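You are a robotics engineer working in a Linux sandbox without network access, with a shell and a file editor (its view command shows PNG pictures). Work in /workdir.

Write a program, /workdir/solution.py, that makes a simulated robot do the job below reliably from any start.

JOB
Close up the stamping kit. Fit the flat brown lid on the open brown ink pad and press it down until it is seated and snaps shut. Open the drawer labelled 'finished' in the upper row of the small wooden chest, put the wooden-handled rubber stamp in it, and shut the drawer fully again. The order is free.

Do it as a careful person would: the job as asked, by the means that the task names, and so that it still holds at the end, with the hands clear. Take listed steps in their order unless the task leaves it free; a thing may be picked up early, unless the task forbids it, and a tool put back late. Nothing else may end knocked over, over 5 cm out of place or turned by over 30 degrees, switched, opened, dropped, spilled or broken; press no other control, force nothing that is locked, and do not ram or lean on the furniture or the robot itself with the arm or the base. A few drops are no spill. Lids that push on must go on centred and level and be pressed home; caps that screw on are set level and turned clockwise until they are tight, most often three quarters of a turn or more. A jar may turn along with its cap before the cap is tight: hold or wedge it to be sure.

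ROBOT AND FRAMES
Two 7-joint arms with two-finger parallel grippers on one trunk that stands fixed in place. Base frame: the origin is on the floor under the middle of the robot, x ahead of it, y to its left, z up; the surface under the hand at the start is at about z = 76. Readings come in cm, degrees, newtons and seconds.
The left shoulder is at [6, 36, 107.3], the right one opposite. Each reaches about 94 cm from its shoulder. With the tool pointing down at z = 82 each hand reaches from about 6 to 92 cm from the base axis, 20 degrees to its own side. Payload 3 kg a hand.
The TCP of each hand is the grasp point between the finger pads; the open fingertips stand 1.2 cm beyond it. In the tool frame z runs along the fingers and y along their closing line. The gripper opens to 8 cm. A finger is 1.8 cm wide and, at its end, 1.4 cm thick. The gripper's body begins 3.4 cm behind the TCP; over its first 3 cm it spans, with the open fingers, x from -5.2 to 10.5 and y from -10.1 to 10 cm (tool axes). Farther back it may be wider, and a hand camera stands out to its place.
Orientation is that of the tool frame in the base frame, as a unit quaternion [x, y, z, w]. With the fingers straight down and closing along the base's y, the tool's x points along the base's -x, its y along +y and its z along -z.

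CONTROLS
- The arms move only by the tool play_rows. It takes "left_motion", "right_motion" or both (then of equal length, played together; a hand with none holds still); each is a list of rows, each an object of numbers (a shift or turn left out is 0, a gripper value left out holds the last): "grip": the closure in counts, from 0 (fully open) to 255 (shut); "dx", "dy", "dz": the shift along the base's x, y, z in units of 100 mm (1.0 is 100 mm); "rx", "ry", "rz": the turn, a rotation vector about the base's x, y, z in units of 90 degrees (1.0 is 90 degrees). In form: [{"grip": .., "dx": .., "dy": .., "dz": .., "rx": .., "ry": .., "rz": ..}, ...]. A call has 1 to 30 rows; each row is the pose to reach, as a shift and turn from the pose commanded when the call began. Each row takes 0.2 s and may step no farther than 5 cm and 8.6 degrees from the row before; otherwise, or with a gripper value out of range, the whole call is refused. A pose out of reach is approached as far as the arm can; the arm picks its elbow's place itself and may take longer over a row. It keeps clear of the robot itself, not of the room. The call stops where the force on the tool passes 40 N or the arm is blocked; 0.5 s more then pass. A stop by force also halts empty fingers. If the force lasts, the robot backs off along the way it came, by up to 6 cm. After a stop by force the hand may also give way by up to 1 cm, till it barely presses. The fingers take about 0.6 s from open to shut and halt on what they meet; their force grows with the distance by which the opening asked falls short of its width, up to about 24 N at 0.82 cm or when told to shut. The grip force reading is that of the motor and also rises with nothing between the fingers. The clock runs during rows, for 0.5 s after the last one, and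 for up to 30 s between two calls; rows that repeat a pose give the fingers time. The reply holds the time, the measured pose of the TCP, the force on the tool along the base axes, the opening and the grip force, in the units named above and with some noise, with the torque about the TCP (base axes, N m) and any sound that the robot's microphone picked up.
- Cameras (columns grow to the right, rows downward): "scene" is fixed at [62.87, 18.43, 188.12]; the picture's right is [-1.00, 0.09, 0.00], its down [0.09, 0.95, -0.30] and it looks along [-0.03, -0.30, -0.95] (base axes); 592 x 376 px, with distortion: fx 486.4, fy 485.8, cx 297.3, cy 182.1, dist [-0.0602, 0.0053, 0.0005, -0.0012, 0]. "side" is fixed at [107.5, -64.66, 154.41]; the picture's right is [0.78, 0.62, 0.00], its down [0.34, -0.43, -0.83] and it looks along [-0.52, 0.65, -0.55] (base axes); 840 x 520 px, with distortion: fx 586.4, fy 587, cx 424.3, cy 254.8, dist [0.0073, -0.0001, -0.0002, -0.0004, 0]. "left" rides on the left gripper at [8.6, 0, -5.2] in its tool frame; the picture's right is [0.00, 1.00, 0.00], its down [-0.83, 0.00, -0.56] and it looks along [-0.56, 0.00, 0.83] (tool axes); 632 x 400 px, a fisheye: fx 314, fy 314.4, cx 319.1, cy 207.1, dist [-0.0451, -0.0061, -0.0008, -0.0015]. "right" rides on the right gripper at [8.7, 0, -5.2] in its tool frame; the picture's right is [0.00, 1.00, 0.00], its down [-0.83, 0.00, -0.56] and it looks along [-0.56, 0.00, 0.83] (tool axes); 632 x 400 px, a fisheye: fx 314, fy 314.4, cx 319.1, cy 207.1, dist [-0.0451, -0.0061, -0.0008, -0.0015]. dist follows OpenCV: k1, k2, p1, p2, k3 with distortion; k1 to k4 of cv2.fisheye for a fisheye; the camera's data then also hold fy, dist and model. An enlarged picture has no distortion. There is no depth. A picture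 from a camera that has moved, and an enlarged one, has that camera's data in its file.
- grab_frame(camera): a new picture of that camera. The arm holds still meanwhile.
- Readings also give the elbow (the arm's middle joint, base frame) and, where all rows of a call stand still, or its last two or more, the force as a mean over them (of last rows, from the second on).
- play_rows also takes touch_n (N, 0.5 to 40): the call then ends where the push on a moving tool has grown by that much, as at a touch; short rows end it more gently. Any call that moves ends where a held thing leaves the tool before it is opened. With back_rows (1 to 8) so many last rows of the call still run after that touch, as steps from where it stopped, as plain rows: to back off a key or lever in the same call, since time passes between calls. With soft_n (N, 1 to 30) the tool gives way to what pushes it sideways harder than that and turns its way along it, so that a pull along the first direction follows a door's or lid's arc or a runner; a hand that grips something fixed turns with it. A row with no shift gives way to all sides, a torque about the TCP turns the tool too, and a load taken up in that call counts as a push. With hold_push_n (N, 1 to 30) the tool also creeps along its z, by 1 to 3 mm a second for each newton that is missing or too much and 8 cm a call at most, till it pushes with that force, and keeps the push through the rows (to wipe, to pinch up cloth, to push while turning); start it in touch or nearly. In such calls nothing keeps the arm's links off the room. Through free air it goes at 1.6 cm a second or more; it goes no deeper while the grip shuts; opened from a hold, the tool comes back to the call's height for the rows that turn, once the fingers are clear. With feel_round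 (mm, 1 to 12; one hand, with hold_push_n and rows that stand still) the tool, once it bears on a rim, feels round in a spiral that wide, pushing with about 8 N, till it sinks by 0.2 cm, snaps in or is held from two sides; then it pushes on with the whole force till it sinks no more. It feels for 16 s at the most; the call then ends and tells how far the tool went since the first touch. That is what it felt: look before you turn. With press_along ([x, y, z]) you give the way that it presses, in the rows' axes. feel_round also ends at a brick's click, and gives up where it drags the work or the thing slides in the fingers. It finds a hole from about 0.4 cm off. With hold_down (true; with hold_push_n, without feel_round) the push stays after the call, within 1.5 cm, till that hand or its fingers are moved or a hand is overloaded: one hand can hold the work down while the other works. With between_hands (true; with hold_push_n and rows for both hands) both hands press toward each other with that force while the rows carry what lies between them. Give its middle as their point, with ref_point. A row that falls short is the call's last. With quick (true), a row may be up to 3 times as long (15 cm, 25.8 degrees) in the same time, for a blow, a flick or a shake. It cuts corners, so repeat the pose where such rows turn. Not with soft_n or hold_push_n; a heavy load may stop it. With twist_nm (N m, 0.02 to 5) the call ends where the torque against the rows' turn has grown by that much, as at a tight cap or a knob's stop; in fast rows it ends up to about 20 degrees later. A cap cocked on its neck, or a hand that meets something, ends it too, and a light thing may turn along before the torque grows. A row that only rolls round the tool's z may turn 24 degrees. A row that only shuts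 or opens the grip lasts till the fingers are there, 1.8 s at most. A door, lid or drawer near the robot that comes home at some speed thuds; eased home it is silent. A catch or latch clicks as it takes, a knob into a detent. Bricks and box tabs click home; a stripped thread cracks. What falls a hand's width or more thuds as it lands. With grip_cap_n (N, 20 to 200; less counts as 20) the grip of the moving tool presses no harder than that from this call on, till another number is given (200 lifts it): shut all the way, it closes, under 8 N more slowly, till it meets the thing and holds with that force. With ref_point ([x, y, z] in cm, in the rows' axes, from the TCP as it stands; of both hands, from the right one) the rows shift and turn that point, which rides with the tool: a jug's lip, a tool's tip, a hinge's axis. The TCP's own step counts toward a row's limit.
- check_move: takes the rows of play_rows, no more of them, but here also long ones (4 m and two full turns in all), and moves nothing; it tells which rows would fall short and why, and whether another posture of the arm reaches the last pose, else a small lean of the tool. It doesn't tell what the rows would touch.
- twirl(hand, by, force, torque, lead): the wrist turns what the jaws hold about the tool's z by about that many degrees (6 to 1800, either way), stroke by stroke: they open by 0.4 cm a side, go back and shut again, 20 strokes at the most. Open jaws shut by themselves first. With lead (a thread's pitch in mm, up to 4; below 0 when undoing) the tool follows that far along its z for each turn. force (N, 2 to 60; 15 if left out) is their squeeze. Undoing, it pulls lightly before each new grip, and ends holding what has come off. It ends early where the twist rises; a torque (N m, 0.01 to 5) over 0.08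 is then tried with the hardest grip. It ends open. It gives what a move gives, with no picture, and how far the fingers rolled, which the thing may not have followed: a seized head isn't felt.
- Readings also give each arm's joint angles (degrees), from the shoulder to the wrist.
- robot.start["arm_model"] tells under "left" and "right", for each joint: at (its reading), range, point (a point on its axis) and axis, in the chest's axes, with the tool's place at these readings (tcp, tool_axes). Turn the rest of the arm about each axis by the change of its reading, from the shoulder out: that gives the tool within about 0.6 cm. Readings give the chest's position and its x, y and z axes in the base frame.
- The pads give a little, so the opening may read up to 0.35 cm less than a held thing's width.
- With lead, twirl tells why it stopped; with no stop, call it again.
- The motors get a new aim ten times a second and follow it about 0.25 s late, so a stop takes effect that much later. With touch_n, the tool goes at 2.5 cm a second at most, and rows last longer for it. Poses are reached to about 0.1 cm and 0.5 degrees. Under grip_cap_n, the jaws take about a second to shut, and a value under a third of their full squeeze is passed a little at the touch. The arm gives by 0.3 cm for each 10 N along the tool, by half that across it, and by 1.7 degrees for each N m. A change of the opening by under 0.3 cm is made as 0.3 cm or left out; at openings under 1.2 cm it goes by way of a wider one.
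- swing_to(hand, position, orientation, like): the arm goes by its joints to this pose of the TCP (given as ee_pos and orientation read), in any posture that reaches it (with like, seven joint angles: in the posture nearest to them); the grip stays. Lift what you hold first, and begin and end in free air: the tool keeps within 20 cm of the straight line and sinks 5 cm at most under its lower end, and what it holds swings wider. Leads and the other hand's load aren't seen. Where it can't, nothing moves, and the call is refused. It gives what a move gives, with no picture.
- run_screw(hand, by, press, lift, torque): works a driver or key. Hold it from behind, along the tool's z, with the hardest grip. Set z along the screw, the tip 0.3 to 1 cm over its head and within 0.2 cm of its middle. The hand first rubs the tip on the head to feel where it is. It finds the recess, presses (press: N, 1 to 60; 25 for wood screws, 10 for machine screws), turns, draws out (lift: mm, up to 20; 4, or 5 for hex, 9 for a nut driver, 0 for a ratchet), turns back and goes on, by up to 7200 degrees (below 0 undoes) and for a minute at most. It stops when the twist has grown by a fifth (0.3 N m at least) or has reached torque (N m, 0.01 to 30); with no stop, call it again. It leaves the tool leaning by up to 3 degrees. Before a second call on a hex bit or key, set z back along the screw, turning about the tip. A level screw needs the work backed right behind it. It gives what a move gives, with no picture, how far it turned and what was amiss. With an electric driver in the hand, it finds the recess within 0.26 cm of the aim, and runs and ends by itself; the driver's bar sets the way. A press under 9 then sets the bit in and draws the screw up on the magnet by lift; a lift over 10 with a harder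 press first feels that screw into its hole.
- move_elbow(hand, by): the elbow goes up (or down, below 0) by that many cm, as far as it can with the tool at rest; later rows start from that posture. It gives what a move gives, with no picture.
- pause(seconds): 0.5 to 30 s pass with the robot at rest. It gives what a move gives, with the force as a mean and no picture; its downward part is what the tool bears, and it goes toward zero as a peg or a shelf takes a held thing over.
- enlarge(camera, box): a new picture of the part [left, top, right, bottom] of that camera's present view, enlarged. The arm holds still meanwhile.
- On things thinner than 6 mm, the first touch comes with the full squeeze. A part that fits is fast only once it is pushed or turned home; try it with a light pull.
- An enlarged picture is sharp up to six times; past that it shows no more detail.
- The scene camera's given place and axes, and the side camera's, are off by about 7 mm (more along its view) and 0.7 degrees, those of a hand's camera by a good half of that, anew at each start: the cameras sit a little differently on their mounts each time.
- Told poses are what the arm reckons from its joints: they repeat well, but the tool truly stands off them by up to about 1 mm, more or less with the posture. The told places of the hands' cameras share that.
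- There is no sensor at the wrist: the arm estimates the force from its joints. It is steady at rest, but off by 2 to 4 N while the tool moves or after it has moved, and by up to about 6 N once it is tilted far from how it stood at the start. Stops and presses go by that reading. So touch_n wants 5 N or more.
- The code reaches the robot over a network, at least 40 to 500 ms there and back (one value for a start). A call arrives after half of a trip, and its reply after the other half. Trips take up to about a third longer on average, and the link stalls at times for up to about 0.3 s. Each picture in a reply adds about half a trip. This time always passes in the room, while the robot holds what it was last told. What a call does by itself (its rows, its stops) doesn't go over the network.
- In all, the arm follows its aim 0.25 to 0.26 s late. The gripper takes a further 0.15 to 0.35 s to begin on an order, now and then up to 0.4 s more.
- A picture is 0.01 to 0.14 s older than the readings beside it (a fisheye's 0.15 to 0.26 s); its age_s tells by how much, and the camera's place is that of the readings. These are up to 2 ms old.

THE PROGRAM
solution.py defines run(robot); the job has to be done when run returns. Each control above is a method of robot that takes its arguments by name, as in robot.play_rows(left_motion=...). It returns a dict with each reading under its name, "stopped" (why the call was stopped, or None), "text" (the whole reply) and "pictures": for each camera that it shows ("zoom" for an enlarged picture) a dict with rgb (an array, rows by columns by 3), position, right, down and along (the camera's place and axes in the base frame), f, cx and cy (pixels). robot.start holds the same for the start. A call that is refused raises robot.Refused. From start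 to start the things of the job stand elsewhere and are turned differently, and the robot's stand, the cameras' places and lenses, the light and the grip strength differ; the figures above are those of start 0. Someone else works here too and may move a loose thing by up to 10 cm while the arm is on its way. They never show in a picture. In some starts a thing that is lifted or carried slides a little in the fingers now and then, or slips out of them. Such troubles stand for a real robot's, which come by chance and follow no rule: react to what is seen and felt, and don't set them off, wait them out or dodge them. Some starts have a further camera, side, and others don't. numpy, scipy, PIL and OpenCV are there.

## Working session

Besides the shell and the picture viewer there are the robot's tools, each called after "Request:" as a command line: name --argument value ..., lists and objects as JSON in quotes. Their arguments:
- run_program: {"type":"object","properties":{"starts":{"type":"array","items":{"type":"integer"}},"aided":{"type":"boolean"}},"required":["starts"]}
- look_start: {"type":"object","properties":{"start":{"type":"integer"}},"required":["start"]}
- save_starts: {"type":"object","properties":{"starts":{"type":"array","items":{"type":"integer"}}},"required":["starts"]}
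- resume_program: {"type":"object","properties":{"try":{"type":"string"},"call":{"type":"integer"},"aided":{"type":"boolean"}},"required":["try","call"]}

Start 0 reads:
clock: 0.0
left_ee_pos: [54.39, 17.85, 126.97]
left_orientation: [0.0, 1.0, 0.0, 0.0]
left_ft_force: [0.0, 0.0, 0.0]
left_torque: [0.0, 0.0, 0.0]
left_opening: 8.01
left_grip_force: 0.1
left_joint angles: [15.2, -6.8, 5.0, 97.2, 0.6, 89.6, 20.1]
left_elbow: [10.11, 34.21, 139.7]
right_ee_pos: [49.61, -22.53, 128.29]
right_orientation: [0.0, 1.0, 0.0, 0.001]
right_ft_force: [0.0, 0.0, 0.0]
right_torque: [0.0, 0.0, 0.0]
right_opening: 8.01
right_grip_force: 0.1
right_joint angles: [5.6, -17.4, 9.4, 105.9, 2.8, 91.1, 14.7]
right_elbow: [4.2, -34.79, 139.9]
chest position: [0.0, 0.01, 107.3]
chest axes: [[1.0, 0.0, 0.0], [0.0, 1.0, 0.0], [0.0, 0.0, 1.0]]
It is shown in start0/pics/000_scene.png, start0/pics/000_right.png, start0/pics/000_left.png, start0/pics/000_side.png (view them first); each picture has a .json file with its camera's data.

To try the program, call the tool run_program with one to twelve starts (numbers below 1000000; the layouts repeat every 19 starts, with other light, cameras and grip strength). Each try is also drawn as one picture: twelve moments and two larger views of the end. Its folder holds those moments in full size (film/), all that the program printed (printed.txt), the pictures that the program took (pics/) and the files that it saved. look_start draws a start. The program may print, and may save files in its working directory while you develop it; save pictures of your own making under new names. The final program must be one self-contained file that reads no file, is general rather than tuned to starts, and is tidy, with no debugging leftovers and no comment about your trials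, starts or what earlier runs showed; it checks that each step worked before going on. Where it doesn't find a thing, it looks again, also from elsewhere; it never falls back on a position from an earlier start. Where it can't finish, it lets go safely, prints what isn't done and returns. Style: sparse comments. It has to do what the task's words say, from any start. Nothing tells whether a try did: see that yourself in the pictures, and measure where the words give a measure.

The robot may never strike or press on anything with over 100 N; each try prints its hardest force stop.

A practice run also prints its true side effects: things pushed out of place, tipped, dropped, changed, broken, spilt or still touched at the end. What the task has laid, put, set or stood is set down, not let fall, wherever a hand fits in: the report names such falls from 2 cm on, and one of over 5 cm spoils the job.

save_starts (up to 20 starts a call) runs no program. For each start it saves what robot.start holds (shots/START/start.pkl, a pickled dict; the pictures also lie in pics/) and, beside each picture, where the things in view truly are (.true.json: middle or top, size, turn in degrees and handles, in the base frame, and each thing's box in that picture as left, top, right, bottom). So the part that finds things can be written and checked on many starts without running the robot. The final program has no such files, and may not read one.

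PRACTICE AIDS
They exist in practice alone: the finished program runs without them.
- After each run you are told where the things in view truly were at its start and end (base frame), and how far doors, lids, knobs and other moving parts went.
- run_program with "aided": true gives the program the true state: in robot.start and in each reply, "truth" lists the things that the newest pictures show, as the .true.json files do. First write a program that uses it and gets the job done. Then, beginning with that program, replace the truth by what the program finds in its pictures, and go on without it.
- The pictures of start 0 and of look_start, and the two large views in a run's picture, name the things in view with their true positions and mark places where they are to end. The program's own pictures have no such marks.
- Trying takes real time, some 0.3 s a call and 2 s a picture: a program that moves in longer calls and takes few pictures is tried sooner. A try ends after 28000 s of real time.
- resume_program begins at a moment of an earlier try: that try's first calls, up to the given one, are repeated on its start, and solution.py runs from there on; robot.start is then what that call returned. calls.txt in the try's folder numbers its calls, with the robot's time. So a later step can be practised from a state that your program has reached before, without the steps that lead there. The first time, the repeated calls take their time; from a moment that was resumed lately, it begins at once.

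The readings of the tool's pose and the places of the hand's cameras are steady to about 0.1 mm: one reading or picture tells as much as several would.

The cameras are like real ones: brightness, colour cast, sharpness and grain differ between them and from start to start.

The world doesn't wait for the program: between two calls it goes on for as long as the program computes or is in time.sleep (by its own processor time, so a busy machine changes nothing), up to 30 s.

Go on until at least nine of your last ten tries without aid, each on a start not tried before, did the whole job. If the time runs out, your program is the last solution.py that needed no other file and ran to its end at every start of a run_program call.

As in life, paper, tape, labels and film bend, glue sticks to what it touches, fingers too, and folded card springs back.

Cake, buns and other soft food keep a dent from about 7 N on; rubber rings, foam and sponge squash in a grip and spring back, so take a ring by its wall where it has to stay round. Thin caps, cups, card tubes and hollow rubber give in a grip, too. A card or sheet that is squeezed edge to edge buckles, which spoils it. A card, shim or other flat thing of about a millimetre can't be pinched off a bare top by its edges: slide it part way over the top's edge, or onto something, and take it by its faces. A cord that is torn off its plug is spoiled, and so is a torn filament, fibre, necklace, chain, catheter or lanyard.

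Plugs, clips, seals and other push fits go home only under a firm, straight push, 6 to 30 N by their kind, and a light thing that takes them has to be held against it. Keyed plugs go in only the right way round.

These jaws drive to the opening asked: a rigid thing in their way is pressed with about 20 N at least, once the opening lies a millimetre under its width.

```bash
cd /workdir; ls -laR . | head -50; cat start0/pics/*.json; nproc; free -g; python3 -c "import cv2, scipy, numpy; print(cv2.__version__, scipy.__version__, numpy.__version__)"; pip list 2>/dev/null
```

```text
.:
total 16
drwxr-xr-x  4 agent agent 4096 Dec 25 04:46 .
drwxr-xr-x 22 root  root  4096 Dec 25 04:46 ..
drwxr-xr-x  2 agent agent 4096 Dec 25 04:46 pics
drwxr-xr-x  3 agent agent 4096 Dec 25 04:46 start0

./pics:
total 8
drwxr-xr-x 2 agent agent 4096 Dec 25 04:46 .
drwxr-xr-x 4 agent agent 4096 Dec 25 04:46 ..

./start0:
total 12
drwxr-xr-x 3 agent agent 4096 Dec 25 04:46 .
drwxr-xr-x 4 agent agent 4096 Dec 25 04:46 ..
drwxr-xr-x 2 agent agent 4096 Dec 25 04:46 pics

./start0/pics:
total 1628
drwxr-xr-x 2 agent agent   4096 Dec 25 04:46 .
drwxr-xr-x 3 agent agent   4096 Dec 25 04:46 ..
-rw-r--r-- 1 agent agent    271 Jan  1  1970 000_left.json
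-rw-r--r-- 1 agent agent 367073 Jan  1  1970 000_left.png
-rw-r--r-- 1 agent agent    274 Jan  1  1970 000_right.json
-rw-r--r-- 1 agent agent 353026 Jan  1  1970 000_right.png
-rw-r--r-- 1 agent agent    274 Jan  1  1970 000_scene.json
-rw-r--r-- 1 agent agent 323068 Jan  1  1970 000_scene.png
-rw-r--r-- 1 agent agent    276 Jan  1  1970 000_side.json
-rw-r--r-- 1 agent agent 591021 Jan  1  1970 000_side.png
{"position": [45.78, 17.74, 132.24], "right": [-0.0008, 1.0, -0.0005], "down": [0.8274, 0.0009, 0.5616], "along": [0.5616, -0.0, -0.8274], "f": 314.0, "cx": 319.1, "cy": 207.1, "fy": 314.4, "dist": [-0.0451, -0.0061, -0.0008, -0.0015], "model": "fisheye", "age_s": 0.191}{"position": [40.87, -22.59, 133.38], "right": [-0.0009, 1.0, -0.001], "down": [0.8262, 0.0013, 0.5633], "along": [0.5633, -0.0003, -0.8262], "f": 314.0, "cx": 319.1, "cy": 207.1, "fy": 314.4, "dist": [-0.0451, -0.0061, -0.0008, -0.0015], "model": "fisheye", "age_s": 0.227}{"position": [62.87, 18.43, 188.12], "right": [-0.996, 0.0896, 0.0], "down": [0.0854, 0.9489, -0.3038], "along": [-0.0272, -0.3026, -0.9527], "f": 486.4, "cx": 297.3, "cy": 182.1, "fy": 485.8, "dist": [-0.0602, 0.0053, 0.0005, -0.0012, 0], "model": "radial", "age_s": 0.065}{"position": [107.5, -64.66, 154.41], "right": [0.7827, 0.6224, 0.0], "down": [0.3428, -0.4311, -0.8346], "along": [-0.5195, 0.6532, -0.5508], "f": 586.4, "cx": 424.3, "cy": 254.8, "fy": 587.0, "dist": [0.0073, -0.0001, -0.0002, -0.0004, 0], "model": "radial", "age_s": 0.093}2
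               total        used        free      shared  buff/cache   available
Mem:               3           0           3           0           0           3
Swap:              0           0           0
4.12.0 1.16.1 2.3.5
```

View /workdir/start0/pics/000_scene.png

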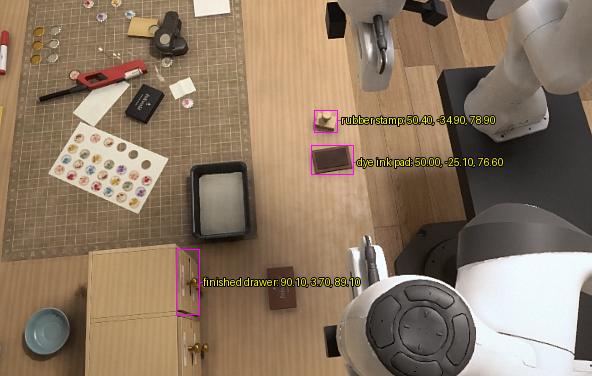

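View /workdir/start0/pics/000_right.png

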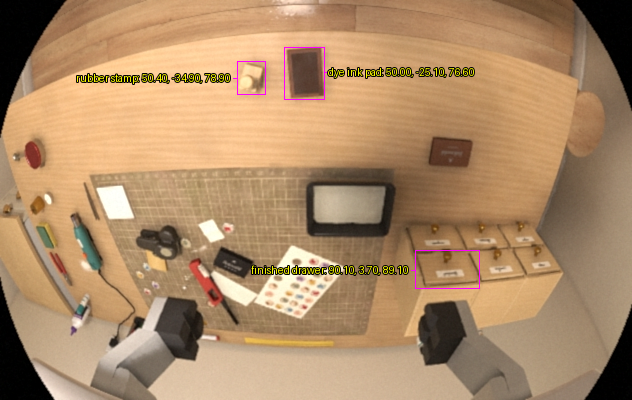

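View /workdir/start0/pics/000_left.png

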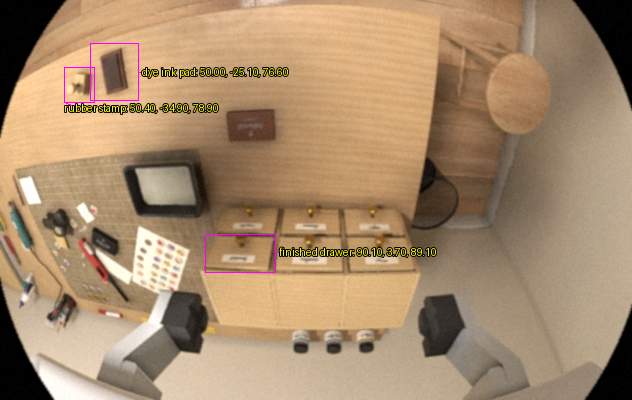

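View /workdir/start0/pics/000_side.png

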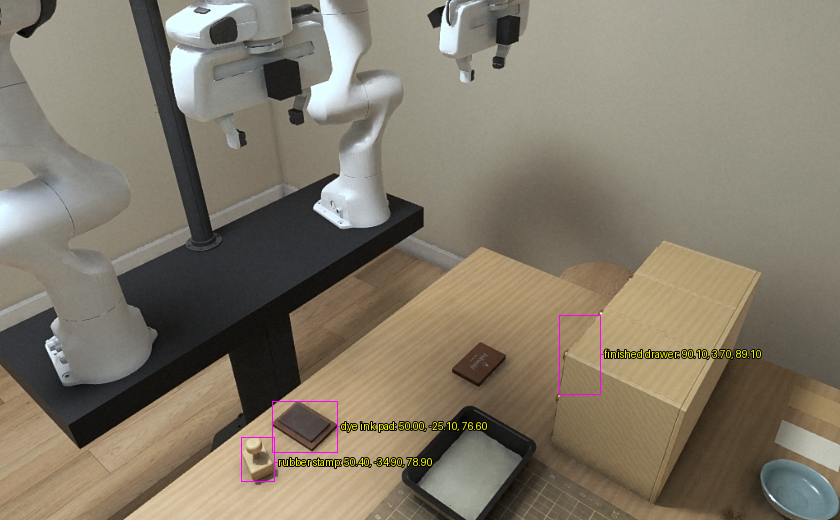

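Request:
save_starts --starts '[0,1,2,3,4,5,6,7,8,9,10,11,12,13,14,15,16,17,18]'

```text
shots/0: start.pkl, pics/000_scene.true.json, pics/000_right.true.json, pics/000_left.true.json, pics/000_side.true.json
shots/1: start.pkl, pics/000_scene.true.json, pics/000_right.true.json, pics/000_left.true.json, pics/000_side.true.json
shots/2: start.pkl, pics/000_scene.true.json, pics/000_right.true.json, pics/000_left.true.json, pics/000_side.true.json
shots/3: start.pkl, pics/000_scene.true.json, pics/000_right.true.json, pics/000_left.true.json, pics/000_side.true.json
shots/4: start.pkl, pics/000_scene.true.json, pics/000_right.true.json, pics/000_left.true.json, pics/000_side.true.json
shots/5: start.pkl, pics/000_scene.true.json, pics/000_right.true.json, pics/000_left.true.json, pics/000_side.true.json
shots/6: start.pkl, pics/000_scene.true.json, pics/000_right.true.json, pics/000_left.true.json, pics/000_side.true.json
shots/7: start.pkl, pics/000_scene.true.json, pics/000_right.true.json, pics/000_left.true.json, pics/000_side.true.json
shots/8: start.pkl, pics/000_scene.true.json, pics/000_right.true.json, pics/000_left.true.json, pics/000_side.true.json
shots/9: start.pkl, pics/000_scene.true.json, pics/000_right.true.json, pics/000_left.true.json, pics/000_side.true.json
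shots/10: start.pkl, pics/000_scene.true.json, pics/000_right.true.json, pics/000_left.true.json, pics/000_side.true.json
shots/11: start.pkl, pics/000_scene.true.json, pics/000_right.true.json, pics/000_left.true.json, pics/000_side.true.json
shots/12: start.pkl, pics/000_scene.true.json, pics/000_right.true.json, pics/000_left.true.json, pics/000_side.true.json
shots/13: start.pkl, pics/000_scene.true.json, pics/000_right.true.json, pics/000_left.true.json, pics/000_side.true.json
shots/14: start.pkl, pics/000_scene.true.json, pics/000_right.true.json, pics/000_left.true.json, pics/000_side.true.json
shots/15: start.pkl, pics/000_scene.true.json, pics/000_right.true.json, pics/000_left.true.json, pics/000_side.true.json
shots/16: start.pkl, pics/000_scene.true.json, pics/000_right.true.json, pics/000_left.true.json, pics/000_side.true.json
shots/17: start.pkl, pics/000_scene.true.json, pics/000_right.true.json, pics/000_left.true.json, pics/000_side.true.json
shots/18: start.pkl, pics/000_scene.true.json, pics/000_right.true.json, pics/000_left.true.json, pics/000_side.true.json
```

```bash
cd /workdir; ls shots/0 shots/0/pics; for f in shots/0/pics/*.true.json; do echo $f; cat $f; echo; done; python3 -c "
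import pickle, pprint
s=pickle.load(open('shots/0/start.pkl','rb'))
for k,v in s.items():
    if k=='pictures':
        for c,p in v.items():
            print(c,{a:(b if a!='rgb' else b.shape) for a,b in p.items()})
    else: print(k, v)
"
```

```text
shots/0:
pics
start.pkl

shots/0/pics:
000_left.json
000_left.png
000_left.true.json
000_right.json
000_right.png
000_right.true.json
000_scene.json
000_scene.png
000_scene.true.json
000_side.json
000_side.png
000_side.true.json
shots/0/pics/000_left.true.json
{"time_s": 0.0, "things": [{"name": "dye ink pad", "centre": [50.0, -25.1, 76.6], "size": [9.4, 6.2, 1.3], "yaw": 4.0, "tilt": 0, "foot_top_z": [76.0, 77.3], "box": [90, 43, 138, 100]}, {"name": "finished drawer", "centre": [90.1, 3.7, 89.1], "handles": [[82.0, 3.7, 89.4]], "moves": "slides", "axis": [-1.0, 0.0, 0.0], "now": 0.0, "shut_open": [0.0, 12.0], "box": [205, 234, 275, 272]}, {"name": "rubber stamp", "centre": [50.4, -34.9, 78.9], "size": [5.0, 3.5, 5.9], "yaw": 161.0, "tilt": 0, "foot_top_z": [76.0, 81.9], "handles": [[50.4, -34.9, 81.2]], "box": [64, 67, 94, 102]}]}
shots/0/pics/000_right.true.json
{"time_s": 0.0, "things": [{"name": "dye ink pad", "centre": [50.0, -25.1, 76.6], "size": [9.4, 6.2, 1.3], "yaw": 4.0, "tilt": 0, "foot_top_z": [76.0, 77.3], "box": [284, 47, 324, 99]}, {"name": "finished drawer", "centre": [90.1, 3.7, 89.1], "handles": [[82.0, 3.7, 89.4]], "moves": "slides", "axis": [-1.0, 0.0, 0.0], "now": 0.0, "shut_open": [0.0, 12.0], "box": [415, 250, 479, 288]}, {"name": "rubber stamp", "centre": [50.4, -34.9, 78.9], "size": [5.0, 3.5, 5.9], "yaw": 161.0, "tilt": 0, "foot_top_z": [76.0, 81.9], "handles": [[50.4, -34.9, 81.2]], "box": [237, 61, 265, 94]}]}
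shots/0/pics/000_scene.true.json
{"time_s": 0.0, "things": [{"name": "dye ink pad", "centre": [50.0, -25.1, 76.6], "size": [9.4, 6.2, 1.3], "yaw": 4.0, "tilt": 0, "foot_top_z": [76.0, 77.3], "box": [311, 145, 353, 174]}, {"name": "finished drawer", "centre": [90.1, 3.7, 89.1], "handles": [[82.0, 3.7, 89.4]], "moves": "slides", "axis": [-1.0, 0.0, 0.0], "now": 0.0, "shut_open": [0.0, 12.0], "box": [176, 249, 199, 314]}, {"name": "rubber stamp", "centre": [50.4, -34.9, 78.9], "size": [5.0, 3.5, 5.9], "yaw": 161.0, "tilt": 0, "foot_top_z": [76.0, 81.9], "handles": [[50.4, -34.9, 81.2]], "box": [314, 110, 337, 132]}]}
shots/0/pics/000_side.true.json
{"time_s": 0.0, "things": [{"name": "dye ink pad", "centre": [50.0, -25.1, 76.6], "size": [9.4, 6.2, 1.3], "yaw": 4.0, "tilt": 0, "foot_top_z": [76.0, 77.3], "box": [272, 401, 337, 452]}, {"name": "finished drawer", "centre": [90.1, 3.7, 89.1], "handles": [[82.0, 3.7, 89.4]], "moves": "slides", "axis": [-1.0, 0.0, 0.0], "now": 0.0, "shut_open": [0.0, 12.0], "box": [559, 315, 600, 394]}, {"name": "rubber stamp", "centre": [50.4, -34.9, 78.9], "size": [5.0, 3.5, 5.9], "yaw": 161.0, "tilt": 0, "foot_top_z": [76.0, 81.9], "handles": [[50.4, -34.9, 81.2]], "box": [241, 437, 274, 481]}]}
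stopped None
text clock: 0.0
left_ee_pos: [54.39, 17.85, 126.97]
left_orientation: [0.0, 1.0, 0.0, 0.0]
left_ft_force: [0.0, 0.0, 0.0]
left_torque: [0.0, 0.0, 0.0]
left_opening: 8.01
left_grip_force: 0.1
left_joint angles: [15.2, -6.8, 5.0, 97.2, 0.6, 89.6, 20.1]
left_elbow: [10.11, 34.21, 139.7]
right_ee_pos: [49.61, -22.53, 128.29]
right_orientation: [0.0, 1.0, 0.0, 0.001]
right_ft_force: [0.0, 0.0, 0.0]
right_torque: [0.0, 0.0, 0.0]
right_opening: 8.01
right_grip_force: 0.1
right_joint angles: [5.6, -17.4, 9.4, 105.9, 2.8, 91.1, 14.7]
right_elbow: [4.2, -34.79, 139.9]
chest position: [0.0, 0.01, 107.3]
chest axes: [[1.0, 0.0, 0.0], [0.0, 1.0, 0.0], [0.0, 0.0, 1.0]]
clock 0.0
left_ee_pos [54.39, 17.85, 126.97]
left_orientation [0.0, 1.0, 0.0, 0.0]
left_ft_force [0.0, 0.0, 0.0]
left_torque [0.0, 0.0, 0.0]
left_opening 8.01
left_grip_force 0.1
left_joint angles [15.2, -6.8, 5.0, 97.2, 0.6, 89.6, 20.1]
left_elbow [10.11, 34.21, 139.7]
right_ee_pos [49.61, -22.53, 128.29]
right_orientation [0.0, 1.0, 0.0, 0.001]
right_ft_force [0.0, 0.0, 0.0]
right_torque [0.0, 0.0, 0.0]
right_opening 8.01
right_grip_force 0.1
right_joint angles [5.6, -17.4, 9.4, 105.9, 2.8, 91.1, 14.7]
right_elbow [4.2, -34.79, 139.9]
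chest position [0.0, 0.01, 107.3]
chest axes [[1.0, 0.0, 0.0], [0.0, 1.0, 0.0], [0.0, 0.0, 1.0]]
scene {'position': array([ 62.87,  18.43, 188.12]), 'right': array([-0.996 ,  0.0896,  0.    ]), 'down': array([ 0.0854,  0.9489, -0.3038]), 'along': array([-0.0272, -0.3026, -0.9527]), 'f': 486.4, 'cx': 297.3, 'cy': 182.1, 'fy': 485.8, 'dist': array([-0.0602,  0.0053,  0.0005, -0.0012,  0.    ]), 'model': 'radial', 'age_s': 0.065, 'rgb': (376, 592, 3)}
right {'position': array([ 40.87, -22.59, 133.38]), 'right': array([-9.e-04,  1.e+00, -1.e-03]), 'down': array([0.8262, 0.0013, 0.5633]), 'along': array([ 5.633e-01, -3.000e-04, -8.262e-01]), 'f': 314.0, 'cx': 319.1, 'cy': 207.1, 'fy': 314.4, 'dist': array([-0.0451, -0.0061, -0.0008, -0.0015]), 'model': 'fisheye', 'age_s': 0.227, 'rgb': (400, 632, 3)}
left {'position': array([ 45.78,  17.74, 132.24]), 'right': array([-8.e-04,  1.e+00, -5.e-04]), 'down': array([0.8274, 0.0009, 0.5616]), 'along': array([ 0.5616, -0.    , -0.8274]), 'f': 314.0, 'cx': 319.1, 'cy': 207.1, 'fy': 314.4, 'dist': array([-0.0451, -0.0061, -0.0008, -0.0015]), 'model': 'fisheye', 'age_s': 0.191, 'rgb': (400, 632, 3)}
side {'position': array([107.5 , -64.66, 154.41]), 'right': array([0.7827, 0.6224, 0.    ]), 'down': array([ 0.3428, -0.4311, -0.8346]), 'along': array([-0.5195,  0.6532, -0.5508]), 'f': 586.4, 'cx': 424.3, 'cy': 254.8, 'fy': 587.0, 'dist': array([ 0.0073, -0.0001, -0.0002, -0.0004,  0.    ]), 'model': 'radial', 'age_s': 0.093, 'rgb': (520, 840, 3)}
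arm_model {'left': {'at': [15.18, -6.83, 4.97, 97.15, 0.58, 89.63, 20.11], 'range': [[-164.0, 164.0], [-99.0, 99.0], [-164.0, 164.0], [6.0, 174.0], [-164.0, 164.0], [-33.0, 179.0], [-209.0, 119.0]], 'point': [[6.0, 36.0, 0.0], [6.0, 36.0, 0.0], [2.37, 36.98, 31.38], [10.06, 34.16, 32.35], [46.14, 20.86, 40.37], [46.14, 20.86, 40.37], [54.41, 17.84, 29.67]], 'axis': [[0.0, 0.0, -1.0], [0.2618, 0.9651, 0.0], [0.1147, -0.0311, -0.9929], [0.3438, 0.939, 0.0103], [-0.939, 0.3437, 0.0061], [0.3437, 0.9391, 0.0001], [-0.0003, 0.0, 1.0]], 'slides': [False, False, False, False, False, False, False], 'tcp': [54.41, 17.84, 19.67], 'tool_axes': [[-1.0, -0.0002, -0.0003], [-0.0002, 1.0, 0.0], [0.0003, 0.0, -1.0]]}, 'right': {'at': [5.62, -17.42, 9.42, 105.95, 2.76, 91.12, 14.67], 'range': [[-164.0, 164.0], [-99.0, 99.0], [-164.0, 164.0], [6.0, 174.0], [-164.0, 164.0], [-33.0, 179.0], [-209.0, 119.0]], 'point': [[6.0, -36.0, 0.0], [6.0, -36.0, 0.0], [-3.41, -36.93, 30.15], [4.18, -34.82, 32.59], [41.04, -24.75, 41.66], [41.04, -24.75, 41.66], [49.58, -22.52, 30.98]], 'axis': [[0.0, 0.0, 1.0], [-0.0979, 0.9952, 0.0], [-0.2979, -0.0293, 0.9541], [-0.252, 0.9665, -0.049], [0.9671, 0.2533, 0.0218], [-0.2533, 0.9674, -0.0009], [0.0025, -0.0003, -1.0]], 'slides': [False, False, False, False, False, False, False], 'tcp': [49.61, -22.53, 20.98], 'tool_axes': [[-1.0, 0.0, -0.0025], [0.0, 1.0, -0.0003], [0.0025, -0.0003, -1.0]]}}
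```

```bash
cd /workdir; cat > summ.py <<'E'
import json,glob,pickle,sys
for s in range(19):
    th={}
    for f in glob.glob(f'shots/{s}/pics/*.true.json'):
        for t in json.load(open(f))['things']:
            th.setdefault(t['name'],t); th[t['name']].setdefault('cams',[]).append(f.split('_')[-1].split('.')[0])
    st=pickle.load(open(f'shots/{s}/start.pkl','rb'))
    print('==',s,st['left_ee_pos'],st['right_ee_pos'],st['chest position'],st['left_orientation'],st['right_orientation'])
    for n,t in th.items():
        print('   ',{k:v for k,v in t.items() if k not in('box','tilt','moves','now')})
E
python3 summ.py
python3 - <<'E'
import cv2,numpy as np,os
os.makedirs('/workdir/tmp',exist_ok=True)
for cam in ['scene','left','right','side']:
    ims=[]
    for s in range(19):
        im=cv2.imread(f'/workdir/shots/{s}/pics/000_{cam}.png')
        im=cv2.resize(im,(632,400)) if cam=='side' else im
        im=cv2.copyMakeBorder(im,0,max(0,400-im.shape[0]),0,max(0,632-im.shape[1]),0)[:400,:632]
        cv2.putText(im,str(s),(5,25),0,0.9,(0,255,255),2); ims.append(im)
    ims.append(ims[0]*0);ims.append(ims[0]*0)
    for k,(a,b) in enumerate([(0,9),(9,21)]):
        sub=ims[a:b]
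        cv2.imwrite(f'/workdir/tmp/m_{cam}{k}.png',np.vstack([np.hstack(sub[i:i+3]) for i in range(0,len(sub),3)]))
E
```

```text
== 0 [54.39, 17.85, 126.97] [49.61, -22.53, 128.29] [0.0, 0.01, 107.3] [0.0, 1.0, 0.0, 0.0] [0.0, 1.0, 0.0, 0.001]
    {'name': 'dye ink pad', 'centre': [50.0, -25.1, 76.6], 'size': [9.4, 6.2, 1.3], 'yaw': 4.0, 'foot_top_z': [76.0, 77.3], 'cams': ['side', 'scene', 'right', 'left']}
    {'name': 'finished drawer', 'centre': [90.1, 3.7, 89.1], 'handles': [[82.0, 3.7, 89.4]], 'axis': [-1.0, 0.0, 0.0], 'shut_open': [0.0, 12.0], 'cams': ['side', 'scene', 'right', 'left']}
    {'name': 'rubber stamp', 'centre': [50.4, -34.9, 78.9], 'size': [5.0, 3.5, 5.9], 'yaw': 161.0, 'foot_top_z': [76.0, 81.9], 'handles': [[50.4, -34.9, 81.2]], 'cams': ['side', 'scene', 'right', 'left']}
== 1 [45.1, 17.94, 132.59] [45.91, -15.55, 132.57] [0.02, 0.01, 107.29] [0.0, 1.0, 0.0, 0.0] [0.0, 1.0, 0.001, -0.001]
    {'name': 'dye ink pad', 'centre': [49.4, -2.5, 76.6], 'size': [9.4, 6.2, 1.3], 'yaw': 159.0, 'foot_top_z': [76.0, 77.3], 'cams': ['side', 'scene', 'right', 'left']}
    {'name': 'finished drawer', 'centre': [90.1, 8.7, 89.1], 'handles': [[82.0, 8.7, 89.4]], 'axis': [-1.0, 0.0, 0.0], 'shut_open': [0.0, 12.0], 'cams': ['side', 'scene', 'right', 'left']}
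    {'name': 'rubber stamp', 'centre': [65.6, -15.8, 78.9], 'size': [5.0, 3.5, 5.9], 'yaw': 65.0, 'foot_top_z': [76.0, 81.9], 'handles': [[65.6, -15.8, 81.2]], 'cams': ['side', 'scene', 'right', 'left']}
== 2 [56.65, 38.35, 127.97] [47.7, -8.89, 131.79] [-0.0, -0.01, 107.31] [0.0, 1.0, 0.0, 0.001] [0.0, 1.0, 0.0, 0.0]
    {'name': 'dye ink pad', 'centre': [36.6, 14.4, 76.6], 'size': [9.4, 6.2, 1.3], 'yaw': 39.0, 'foot_top_z': [76.0, 77.3], 'cams': ['side', 'scene', 'right', 'left']}
    {'name': 'finished drawer', 'centre': [80.1, 13.7, 89.1], 'handles': [[72.0, 13.7, 89.4]], 'axis': [-1.0, 0.0, 0.0], 'shut_open': [0.0, 12.0], 'cams': ['side', 'scene', 'right', 'left']}
    {'name': 'rubber stamp', 'centre': [34.3, -24.2, 78.9], 'size': [5.0, 3.5, 5.9], 'yaw': -15.0, 'foot_top_z': [76.0, 81.9], 'handles': [[34.3, -24.2, 81.2]], 'cams': ['side', 'scene', 'right', 'left']}
== 3 [53.77, 22.98, 128.46] [56.26, -20.39, 131.46] [-0.02, -0.01, 107.3] [0.0, 1.0, 0.0, 0.0] [0.0, 1.0, 0.0, 0.0]
    {'name': 'dye ink pad', 'centre': [43.9, -21.3, 76.6], 'size': [9.4, 6.2, 1.3], 'yaw': -81.0, 'foot_top_z': [76.0, 77.3], 'cams': ['side', 'scene', 'right', 'left']}
    {'name': 'finished drawer', 'centre': [80.1, 13.7, 89.1], 'handles': [[72.0, 13.7, 89.4]], 'axis': [-1.0, 0.0, 0.0], 'shut_open': [0.0, 12.0], 'cams': ['side', 'scene', 'right', 'left']}
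    {'name': 'rubber stamp', 'centre': [44.9, -3.8, 78.9], 'size': [5.0, 3.5, 5.9], 'yaw': -95.0, 'foot_top_z': [76.0, 81.9], 'handles': [[44.9, -3.8, 81.2]], 'cams': ['side', 'scene', 'right', 'left']}
== 4 [54.85, 26.93, 125.11] [53.53, -16.57, 125.91] [0.01, 0.01, 107.31] [0.0, 1.0, 0.001, -0.002] [0.0, 1.0, 0.0, 0.0]
    {'name': 'dye ink pad', 'centre': [46.1, -12.3, 76.6], 'size': [9.4, 6.2, 1.3], 'yaw': -24.0, 'foot_top_z': [76.0, 77.3], 'cams': ['side', 'scene', 'right', 'left']}
    {'name': 'finished drawer', 'centre': [85.1, 13.7, 89.1], 'handles': [[77.0, 13.7, 89.4]], 'axis': [-1.0, 0.0, 0.0], 'shut_open': [0.0, 12.0], 'cams': ['side', 'scene', 'right', 'left']}
    {'name': 'rubber stamp', 'centre': [50.4, -24.6, 78.9], 'size': [5.0, 3.5, 5.9], 'yaw': -127.0, 'foot_top_z': [76.0, 81.9], 'handles': [[50.4, -24.6, 81.2]], 'cams': ['side', 'scene', 'right', 'left']}
== 5 [44.07, 20.44, 135.52] [45.47, -16.96, 134.34] [-0.0, -0.0, 107.31] [-0.001, 1.0, 0.0, 0.0] [0.0, 1.0, 0.0, 0.0]
    {'name': 'dye ink pad', 'centre': [41.0, -7.1, 76.6], 'size': [9.4, 6.2, 1.3], 'yaw': 75.0, 'foot_top_z': [76.0, 77.3], 'cams': ['side', 'scene', 'right', 'left']}
    {'name': 'finished drawer', 'centre': [80.1, 8.7, 89.1], 'handles': [[72.0, 8.7, 89.4]], 'axis': [-1.0, 0.0, 0.0], 'shut_open': [0.0, 12.0], 'cams': ['side', 'scene', 'right', 'left']}
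    {'name': 'rubber stamp', 'centre': [40.5, -20.9, 78.9], 'size': [5.0, 3.5, 5.9], 'yaw': -90.0, 'foot_top_z': [76.0, 81.9], 'handles': [[40.5, -20.9, 81.2]], 'cams': ['side', 'scene', 'right', 'left']}
== 6 [41.73, 30.47, 129.61] [51.68, -14.27, 132.27] [0.0, 0.0, 107.32] [0.0, 1.0, 0.0, 0.003] [0.001, 1.0, 0.0, 0.001]
    {'name': 'dye ink pad', 'centre': [46.7, 12.2, 76.6], 'size': [9.4, 6.2, 1.3], 'yaw': -163.0, 'foot_top_z': [76.0, 77.3], 'cams': ['side', 'scene', 'right', 'left']}
    {'name': 'finished drawer', 'centre': [85.1, 13.7, 89.1], 'handles': [[77.0, 13.7, 89.4]], 'axis': [-1.0, 0.0, 0.0], 'shut_open': [0.0, 12.0], 'cams': ['side', 'scene', 'right', 'left']}
    {'name': 'rubber stamp', 'centre': [48.1, -18.4, 78.9], 'size': [5.0, 3.5, 5.9], 'yaw': 135.0, 'foot_top_z': [76.0, 81.9], 'handles': [[48.1, -18.4, 81.2]], 'cams': ['side', 'scene', 'right', 'left']}
    {'name': 'finished drawer tray', 'top': [86.4, 13.7, 87.1], 'size': [9.6, 12.0], 'yaw': -90.0, 'cams': ['side', 'scene', 'right', 'left']}
== 7 [61.11, 28.79, 126.12] [52.76, -27.89, 129.2] [-0.0, 0.0, 107.3] [0.0, 1.0, 0.0, 0.0] [-0.001, 1.0, 0.0, 0.0]
    {'name': 'dye ink pad', 'centre': [55.8, -8.9, 76.6], 'size': [9.4, 6.2, 1.3], 'yaw': 116.0, 'foot_top_z': [76.0, 77.3], 'cams': ['side', 'scene', 'right', 'left']}
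    {'name': 'finished drawer', 'centre': [90.1, 3.7, 89.1], 'handles': [[82.0, 3.7, 89.4]], 'axis': [-1.0, 0.0, 0.0], 'shut_open': [0.0, 12.0], 'cams': ['side', 'scene', 'right', 'left']}
    {'name': 'rubber stamp', 'centre': [44.6, -25.8, 78.9], 'size': [5.0, 3.5, 5.9], 'yaw': 158.0, 'foot_top_z': [76.0, 81.9], 'handles': [[44.6, -25.8, 81.2]], 'cams': ['side', 'scene', 'right', 'left']}
    {'name': 'finished drawer tray', 'top': [91.4, 3.7, 87.1], 'size': [9.6, 12.0], 'yaw': -90.0, 'cams': ['side', 'scene', 'right', 'left']}
== 8 [53.98, 18.68, 134.39] [45.07, -17.75, 134.22] [0.01, 0.0, 107.29] [0.0, 1.0, 0.0, 0.0] [0.0, 1.0, -0.001, 0.0]
    {'name': 'dye ink pad', 'centre': [47.1, -14.4, 76.6], 'size': [9.4, 6.2, 1.3], 'yaw': -140.0, 'foot_top_z': [76.0, 77.3], 'cams': ['side', 'scene', 'right', 'left']}
    {'name': 'finished drawer', 'centre': [85.1, 3.7, 89.1], 'handles': [[77.0, 3.7, 89.4]], 'axis': [-1.0, 0.0, 0.0], 'shut_open': [0.0, 12.0], 'cams': ['side', 'scene', 'right', 'left']}
    {'name': 'rubber stamp', 'centre': [57.2, -6.6, 78.9], 'size': [5.0, 3.5, 5.9], 'yaw': 114.0, 'foot_top_z': [76.0, 81.9], 'handles': [[57.2, -6.6, 81.2]], 'cams': ['side', 'scene', 'right', 'left']}
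== 9 [52.8, 34.5, 131.48] [49.88, -12.74, 130.79] [-0.01, -0.01, 107.3] [0.001, 1.0, 0.0, 0.001] [0.0, 1.0, 0.0, 0.0]
    {'name': 'dye ink pad', 'centre': [47.2, -16.4, 76.6], 'size': [9.4, 6.2, 1.3], 'yaw': 92.0, 'foot_top_z': [76.0, 77.3], 'cams': ['side', 'scene', 'right', 'left']}
    {'name': 'finished drawer', 'centre': [85.1, 13.7, 89.1], 'handles': [[77.0, 13.7, 89.4]], 'axis': [-1.0, 0.0, 0.0], 'shut_open': [0.0, 12.0], 'cams': ['side', 'scene', 'right', 'left']}
    {'name': 'rubber stamp', 'centre': [41.0, -1.1, 78.9], 'size': [5.0, 3.5, 5.9], 'yaw': 66.0, 'foot_top_z': [76.0, 81.9], 'handles': [[41.0, -1.1, 81.2]], 'cams': ['side', 'scene', 'right', 'left']}
== 10 [57.42, 33.35, 130.84] [47.18, -11.08, 130.37] [-0.01, -0.0, 107.31] [0.0, 1.0, 0.0, 0.0] [0.001, 1.0, 0.0, 0.0]
    {'name': 'dye ink pad', 'centre': [44.5, -12.5, 76.6], 'size': [9.4, 6.2, 1.3], 'yaw': 26.0, 'foot_top_z': [76.0, 77.3], 'cams': ['side', 'scene', 'right', 'left']}
    {'name': 'finished drawer', 'centre': [85.1, 13.7, 89.1], 'handles': [[77.0, 13.7, 89.4]], 'axis': [-1.0, 0.0, 0.0], 'shut_open': [0.0, 12.0], 'cams': ['side', 'scene', 'right', 'left']}
    {'name': 'rubber stamp', 'centre': [52.8, 0.7, 78.9], 'size': [5.0, 3.5, 5.9], 'yaw': -120.0, 'foot_top_z': [76.0, 81.9], 'handles': [[52.8, 0.7, 81.2]], 'cams': ['side', 'scene', 'right', 'left']}
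== 11 [44.99, 26.09, 127.25] [45.88, -15.79, 128.26] [-0.01, 0.02, 107.3] [0.0, 1.0, 0.0, 0.0] [0.0, 1.0, 0.0, 0.0]
    {'name': 'dye ink pad', 'centre': [36.0, 1.6, 76.6], 'size': [9.4, 6.2, 1.3], 'yaw': 167.0, 'foot_top_z': [76.0, 77.3], 'cams': ['side', 'scene', 'right', 'left']}
    {'name': 'finished drawer', 'centre': [80.1, 8.7, 89.1], 'handles': [[72.0, 8.7, 89.4]], 'axis': [-1.0, 0.0, 0.0], 'shut_open': [0.0, 12.0], 'cams': ['side', 'scene', 'right', 'left']}
    {'name': 'rubber stamp', 'centre': [39.9, -14.6, 78.9], 'size': [5.0, 3.5, 5.9], 'yaw': -1.0, 'foot_top_z': [76.0, 81.9], 'handles': [[39.9, -14.6, 81.2]], 'cams': ['side', 'scene', 'right', 'left']}
== 12 [57.44, 22.77, 126.32] [52.01, -28.09, 127.99] [0.0, -0.01, 107.31] [0.001, 1.0, 0.0, 0.0] [0.0, 1.0, 0.0, 0.0]
    {'name': 'dye ink pad', 'centre': [54.8, -8.1, 76.6], 'size': [9.4, 6.2, 1.3], 'yaw': -79.0, 'foot_top_z': [76.0, 77.3], 'cams': ['side', 'scene', 'right', 'left']}
    {'name': 'finished drawer', 'centre': [85.1, 3.7, 89.1], 'handles': [[77.0, 3.7, 89.4]], 'axis': [-1.0, 0.0, 0.0], 'shut_open': [0.0, 12.0], 'cams': ['side', 'scene', 'right', 'left']}
    {'name': 'rubber stamp', 'centre': [56.5, -38.0, 78.9], 'size': [5.0, 3.5, 5.9], 'yaw': 39.0, 'foot_top_z': [76.0, 81.9], 'handles': [[56.5, -38.0, 81.2]], 'cams': ['side', 'scene', 'right', 'left']}
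== 13 [44.89, 24.87, 128.45] [55.45, -21.84, 131.12] [-0.02, -0.0, 107.3] [0.0, 1.0, 0.0, 0.0] [0.0, 1.0, 0.001, 0.0]
    {'name': 'dye ink pad', 'centre': [46.1, 6.3, 76.6], 'size': [9.4, 6.2, 1.3], 'yaw': 170.0, 'foot_top_z': [76.0, 77.3], 'cams': ['side', 'scene', 'right', 'left']}
    {'name': 'finished drawer', 'centre': [85.1, 8.7, 89.1], 'handles': [[77.0, 8.7, 89.4]], 'axis': [-1.0, 0.0, 0.0], 'shut_open': [0.0, 12.0], 'cams': ['side', 'scene', 'right', 'left']}
    {'name': 'rubber stamp', 'centre': [53.2, -20.5, 78.9], 'size': [5.0, 3.5, 5.9], 'yaw': -171.0, 'foot_top_z': [76.0, 81.9], 'handles': [[53.2, -20.5, 81.2]], 'cams': ['side', 'scene', 'right', 'left']}
== 14 [45.59, 16.61, 134.3] [57.04, -31.47, 133.19] [-0.01, -0.02, 107.3] [0.0, 1.0, 0.0, 0.0] [0.001, 1.0, -0.001, 0.0]
    {'name': 'dye ink pad', 'centre': [41.2, -20.8, 76.6], 'size': [9.4, 6.2, 1.3], 'yaw': -115.0, 'foot_top_z': [76.0, 77.3], 'cams': ['side', 'scene', 'right', 'left']}
    {'name': 'finished drawer', 'centre': [85.1, 3.7, 89.1], 'handles': [[77.0, 3.7, 89.4]], 'axis': [-1.0, 0.0, 0.0], 'shut_open': [0.0, 12.0], 'cams': ['side', 'scene', 'right', 'left']}
    {'name': 'rubber stamp', 'centre': [50.6, -25.4, 78.9], 'size': [5.0, 3.5, 5.9], 'yaw': 141.0, 'foot_top_z': [76.0, 81.9], 'handles': [[50.6, -25.4, 81.2]], 'cams': ['side', 'scene', 'right', 'left']}
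== 15 [46.42, 13.96, 132.43] [56.4, -30.2, 129.43] [-0.01, 0.01, 107.31] [0.001, 1.0, 0.0, 0.0] [0.001, 1.0, 0.0, -0.001]
    {'name': 'dye ink pad', 'centre': [47.1, -8.1, 76.6], 'size': [9.4, 6.2, 1.3], 'yaw': 26.0, 'foot_top_z': [76.0, 77.3], 'cams': ['side', 'scene', 'right', 'left']}
    {'name': 'finished drawer', 'centre': [80.1, 3.7, 89.1], 'handles': [[72.0, 3.7, 89.4]], 'axis': [-1.0, 0.0, 0.0], 'shut_open': [0.0, 12.0], 'cams': ['side', 'scene', 'right', 'left']}
    {'name': 'rubber stamp', 'centre': [46.9, -21.1, 78.9], 'size': [5.0, 3.5, 5.9], 'yaw': -87.0, 'foot_top_z': [76.0, 81.9], 'handles': [[46.9, -21.1, 81.2]], 'cams': ['side', 'scene', 'right', 'left']}
== 16 [50.49, 14.12, 134.49] [56.98, -25.44, 131.02] [0.01, 0.02, 107.31] [0.0, 1.0, 0.0, 0.0] [0.0, 1.0, 0.0, 0.0]
    {'name': 'dye ink pad', 'centre': [45.7, -23.7, 76.6], 'size': [9.4, 6.2, 1.3], 'yaw': -177.0, 'foot_top_z': [76.0, 77.3], 'cams': ['side', 'scene', 'right', 'left']}
    {'name': 'finished drawer', 'centre': [85.1, 8.7, 89.1], 'handles': [[77.0, 8.7, 89.4]], 'axis': [-1.0, 0.0, 0.0], 'shut_open': [0.0, 12.0], 'cams': ['side', 'scene', 'right', 'left']}
    {'name': 'rubber stamp', 'centre': [60.1, -36.7, 78.9], 'size': [5.0, 3.5, 5.9], 'yaw': 75.0, 'foot_top_z': [76.0, 81.9], 'handles': [[60.1, -36.7, 81.2]], 'cams': ['side', 'scene', 'right', 'left']}
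== 17 [53.0, 20.33, 135.23] [58.09, -29.18, 132.17] [-0.0, -0.0, 107.3] [0.0, 1.0, 0.001, 0.0] [0.0, 1.0, 0.0, 0.0]
    {'name': 'dye ink pad', 'centre': [50.5, -6.4, 76.6], 'size': [9.4, 6.2, 1.3], 'yaw': -54.0, 'foot_top_z': [76.0, 77.3], 'cams': ['side', 'scene', 'right', 'left']}
    {'name': 'finished drawer', 'centre': [85.1, 3.7, 89.1], 'handles': [[77.0, 3.7, 89.4]], 'axis': [-1.0, 0.0, 0.0], 'shut_open': [0.0, 12.0], 'cams': ['side', 'scene', 'right', 'left']}
    {'name': 'rubber stamp', 'centre': [49.6, -32.6, 78.9], 'size': [5.0, 3.5, 5.9], 'yaw': -89.0, 'foot_top_z': [76.0, 81.9], 'handles': [[49.6, -32.6, 81.2]], 'cams': ['side', 'scene', 'right', 'left']}
== 18 [46.18, 14.97, 132.36] [50.0, -20.95, 133.36] [-0.0, -0.01, 107.32] [0.0, 1.0, 0.0, 0.0] [0.0, 1.0, 0.0, 0.0]
    {'name': 'dye ink pad', 'centre': [56.1, 7.7, 76.6], 'size': [9.4, 6.2, 1.3], 'yaw': -110.0, 'foot_top_z': [76.0, 77.3], 'cams': ['side', 'scene', 'right', 'left']}
    {'name': 'finished drawer', 'centre': [90.1, 3.7, 89.1], 'handles': [[82.0, 3.7, 89.4]], 'axis': [-1.0, 0.0, 0.0], 'shut_open': [0.0, 12.0], 'cams': ['side', 'scene', 'right', 'left']}
    {'name': 'rubber stamp', 'centre': [50.3, -36.9, 78.9], 'size': [5.0, 3.5, 5.9], 'yaw': -145.0, 'foot_top_z': [76.0, 81.9], 'handles': [[50.3, -36.9, 81.2]], 'cams': ['side', 'scene', 'right', 'left']}
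```

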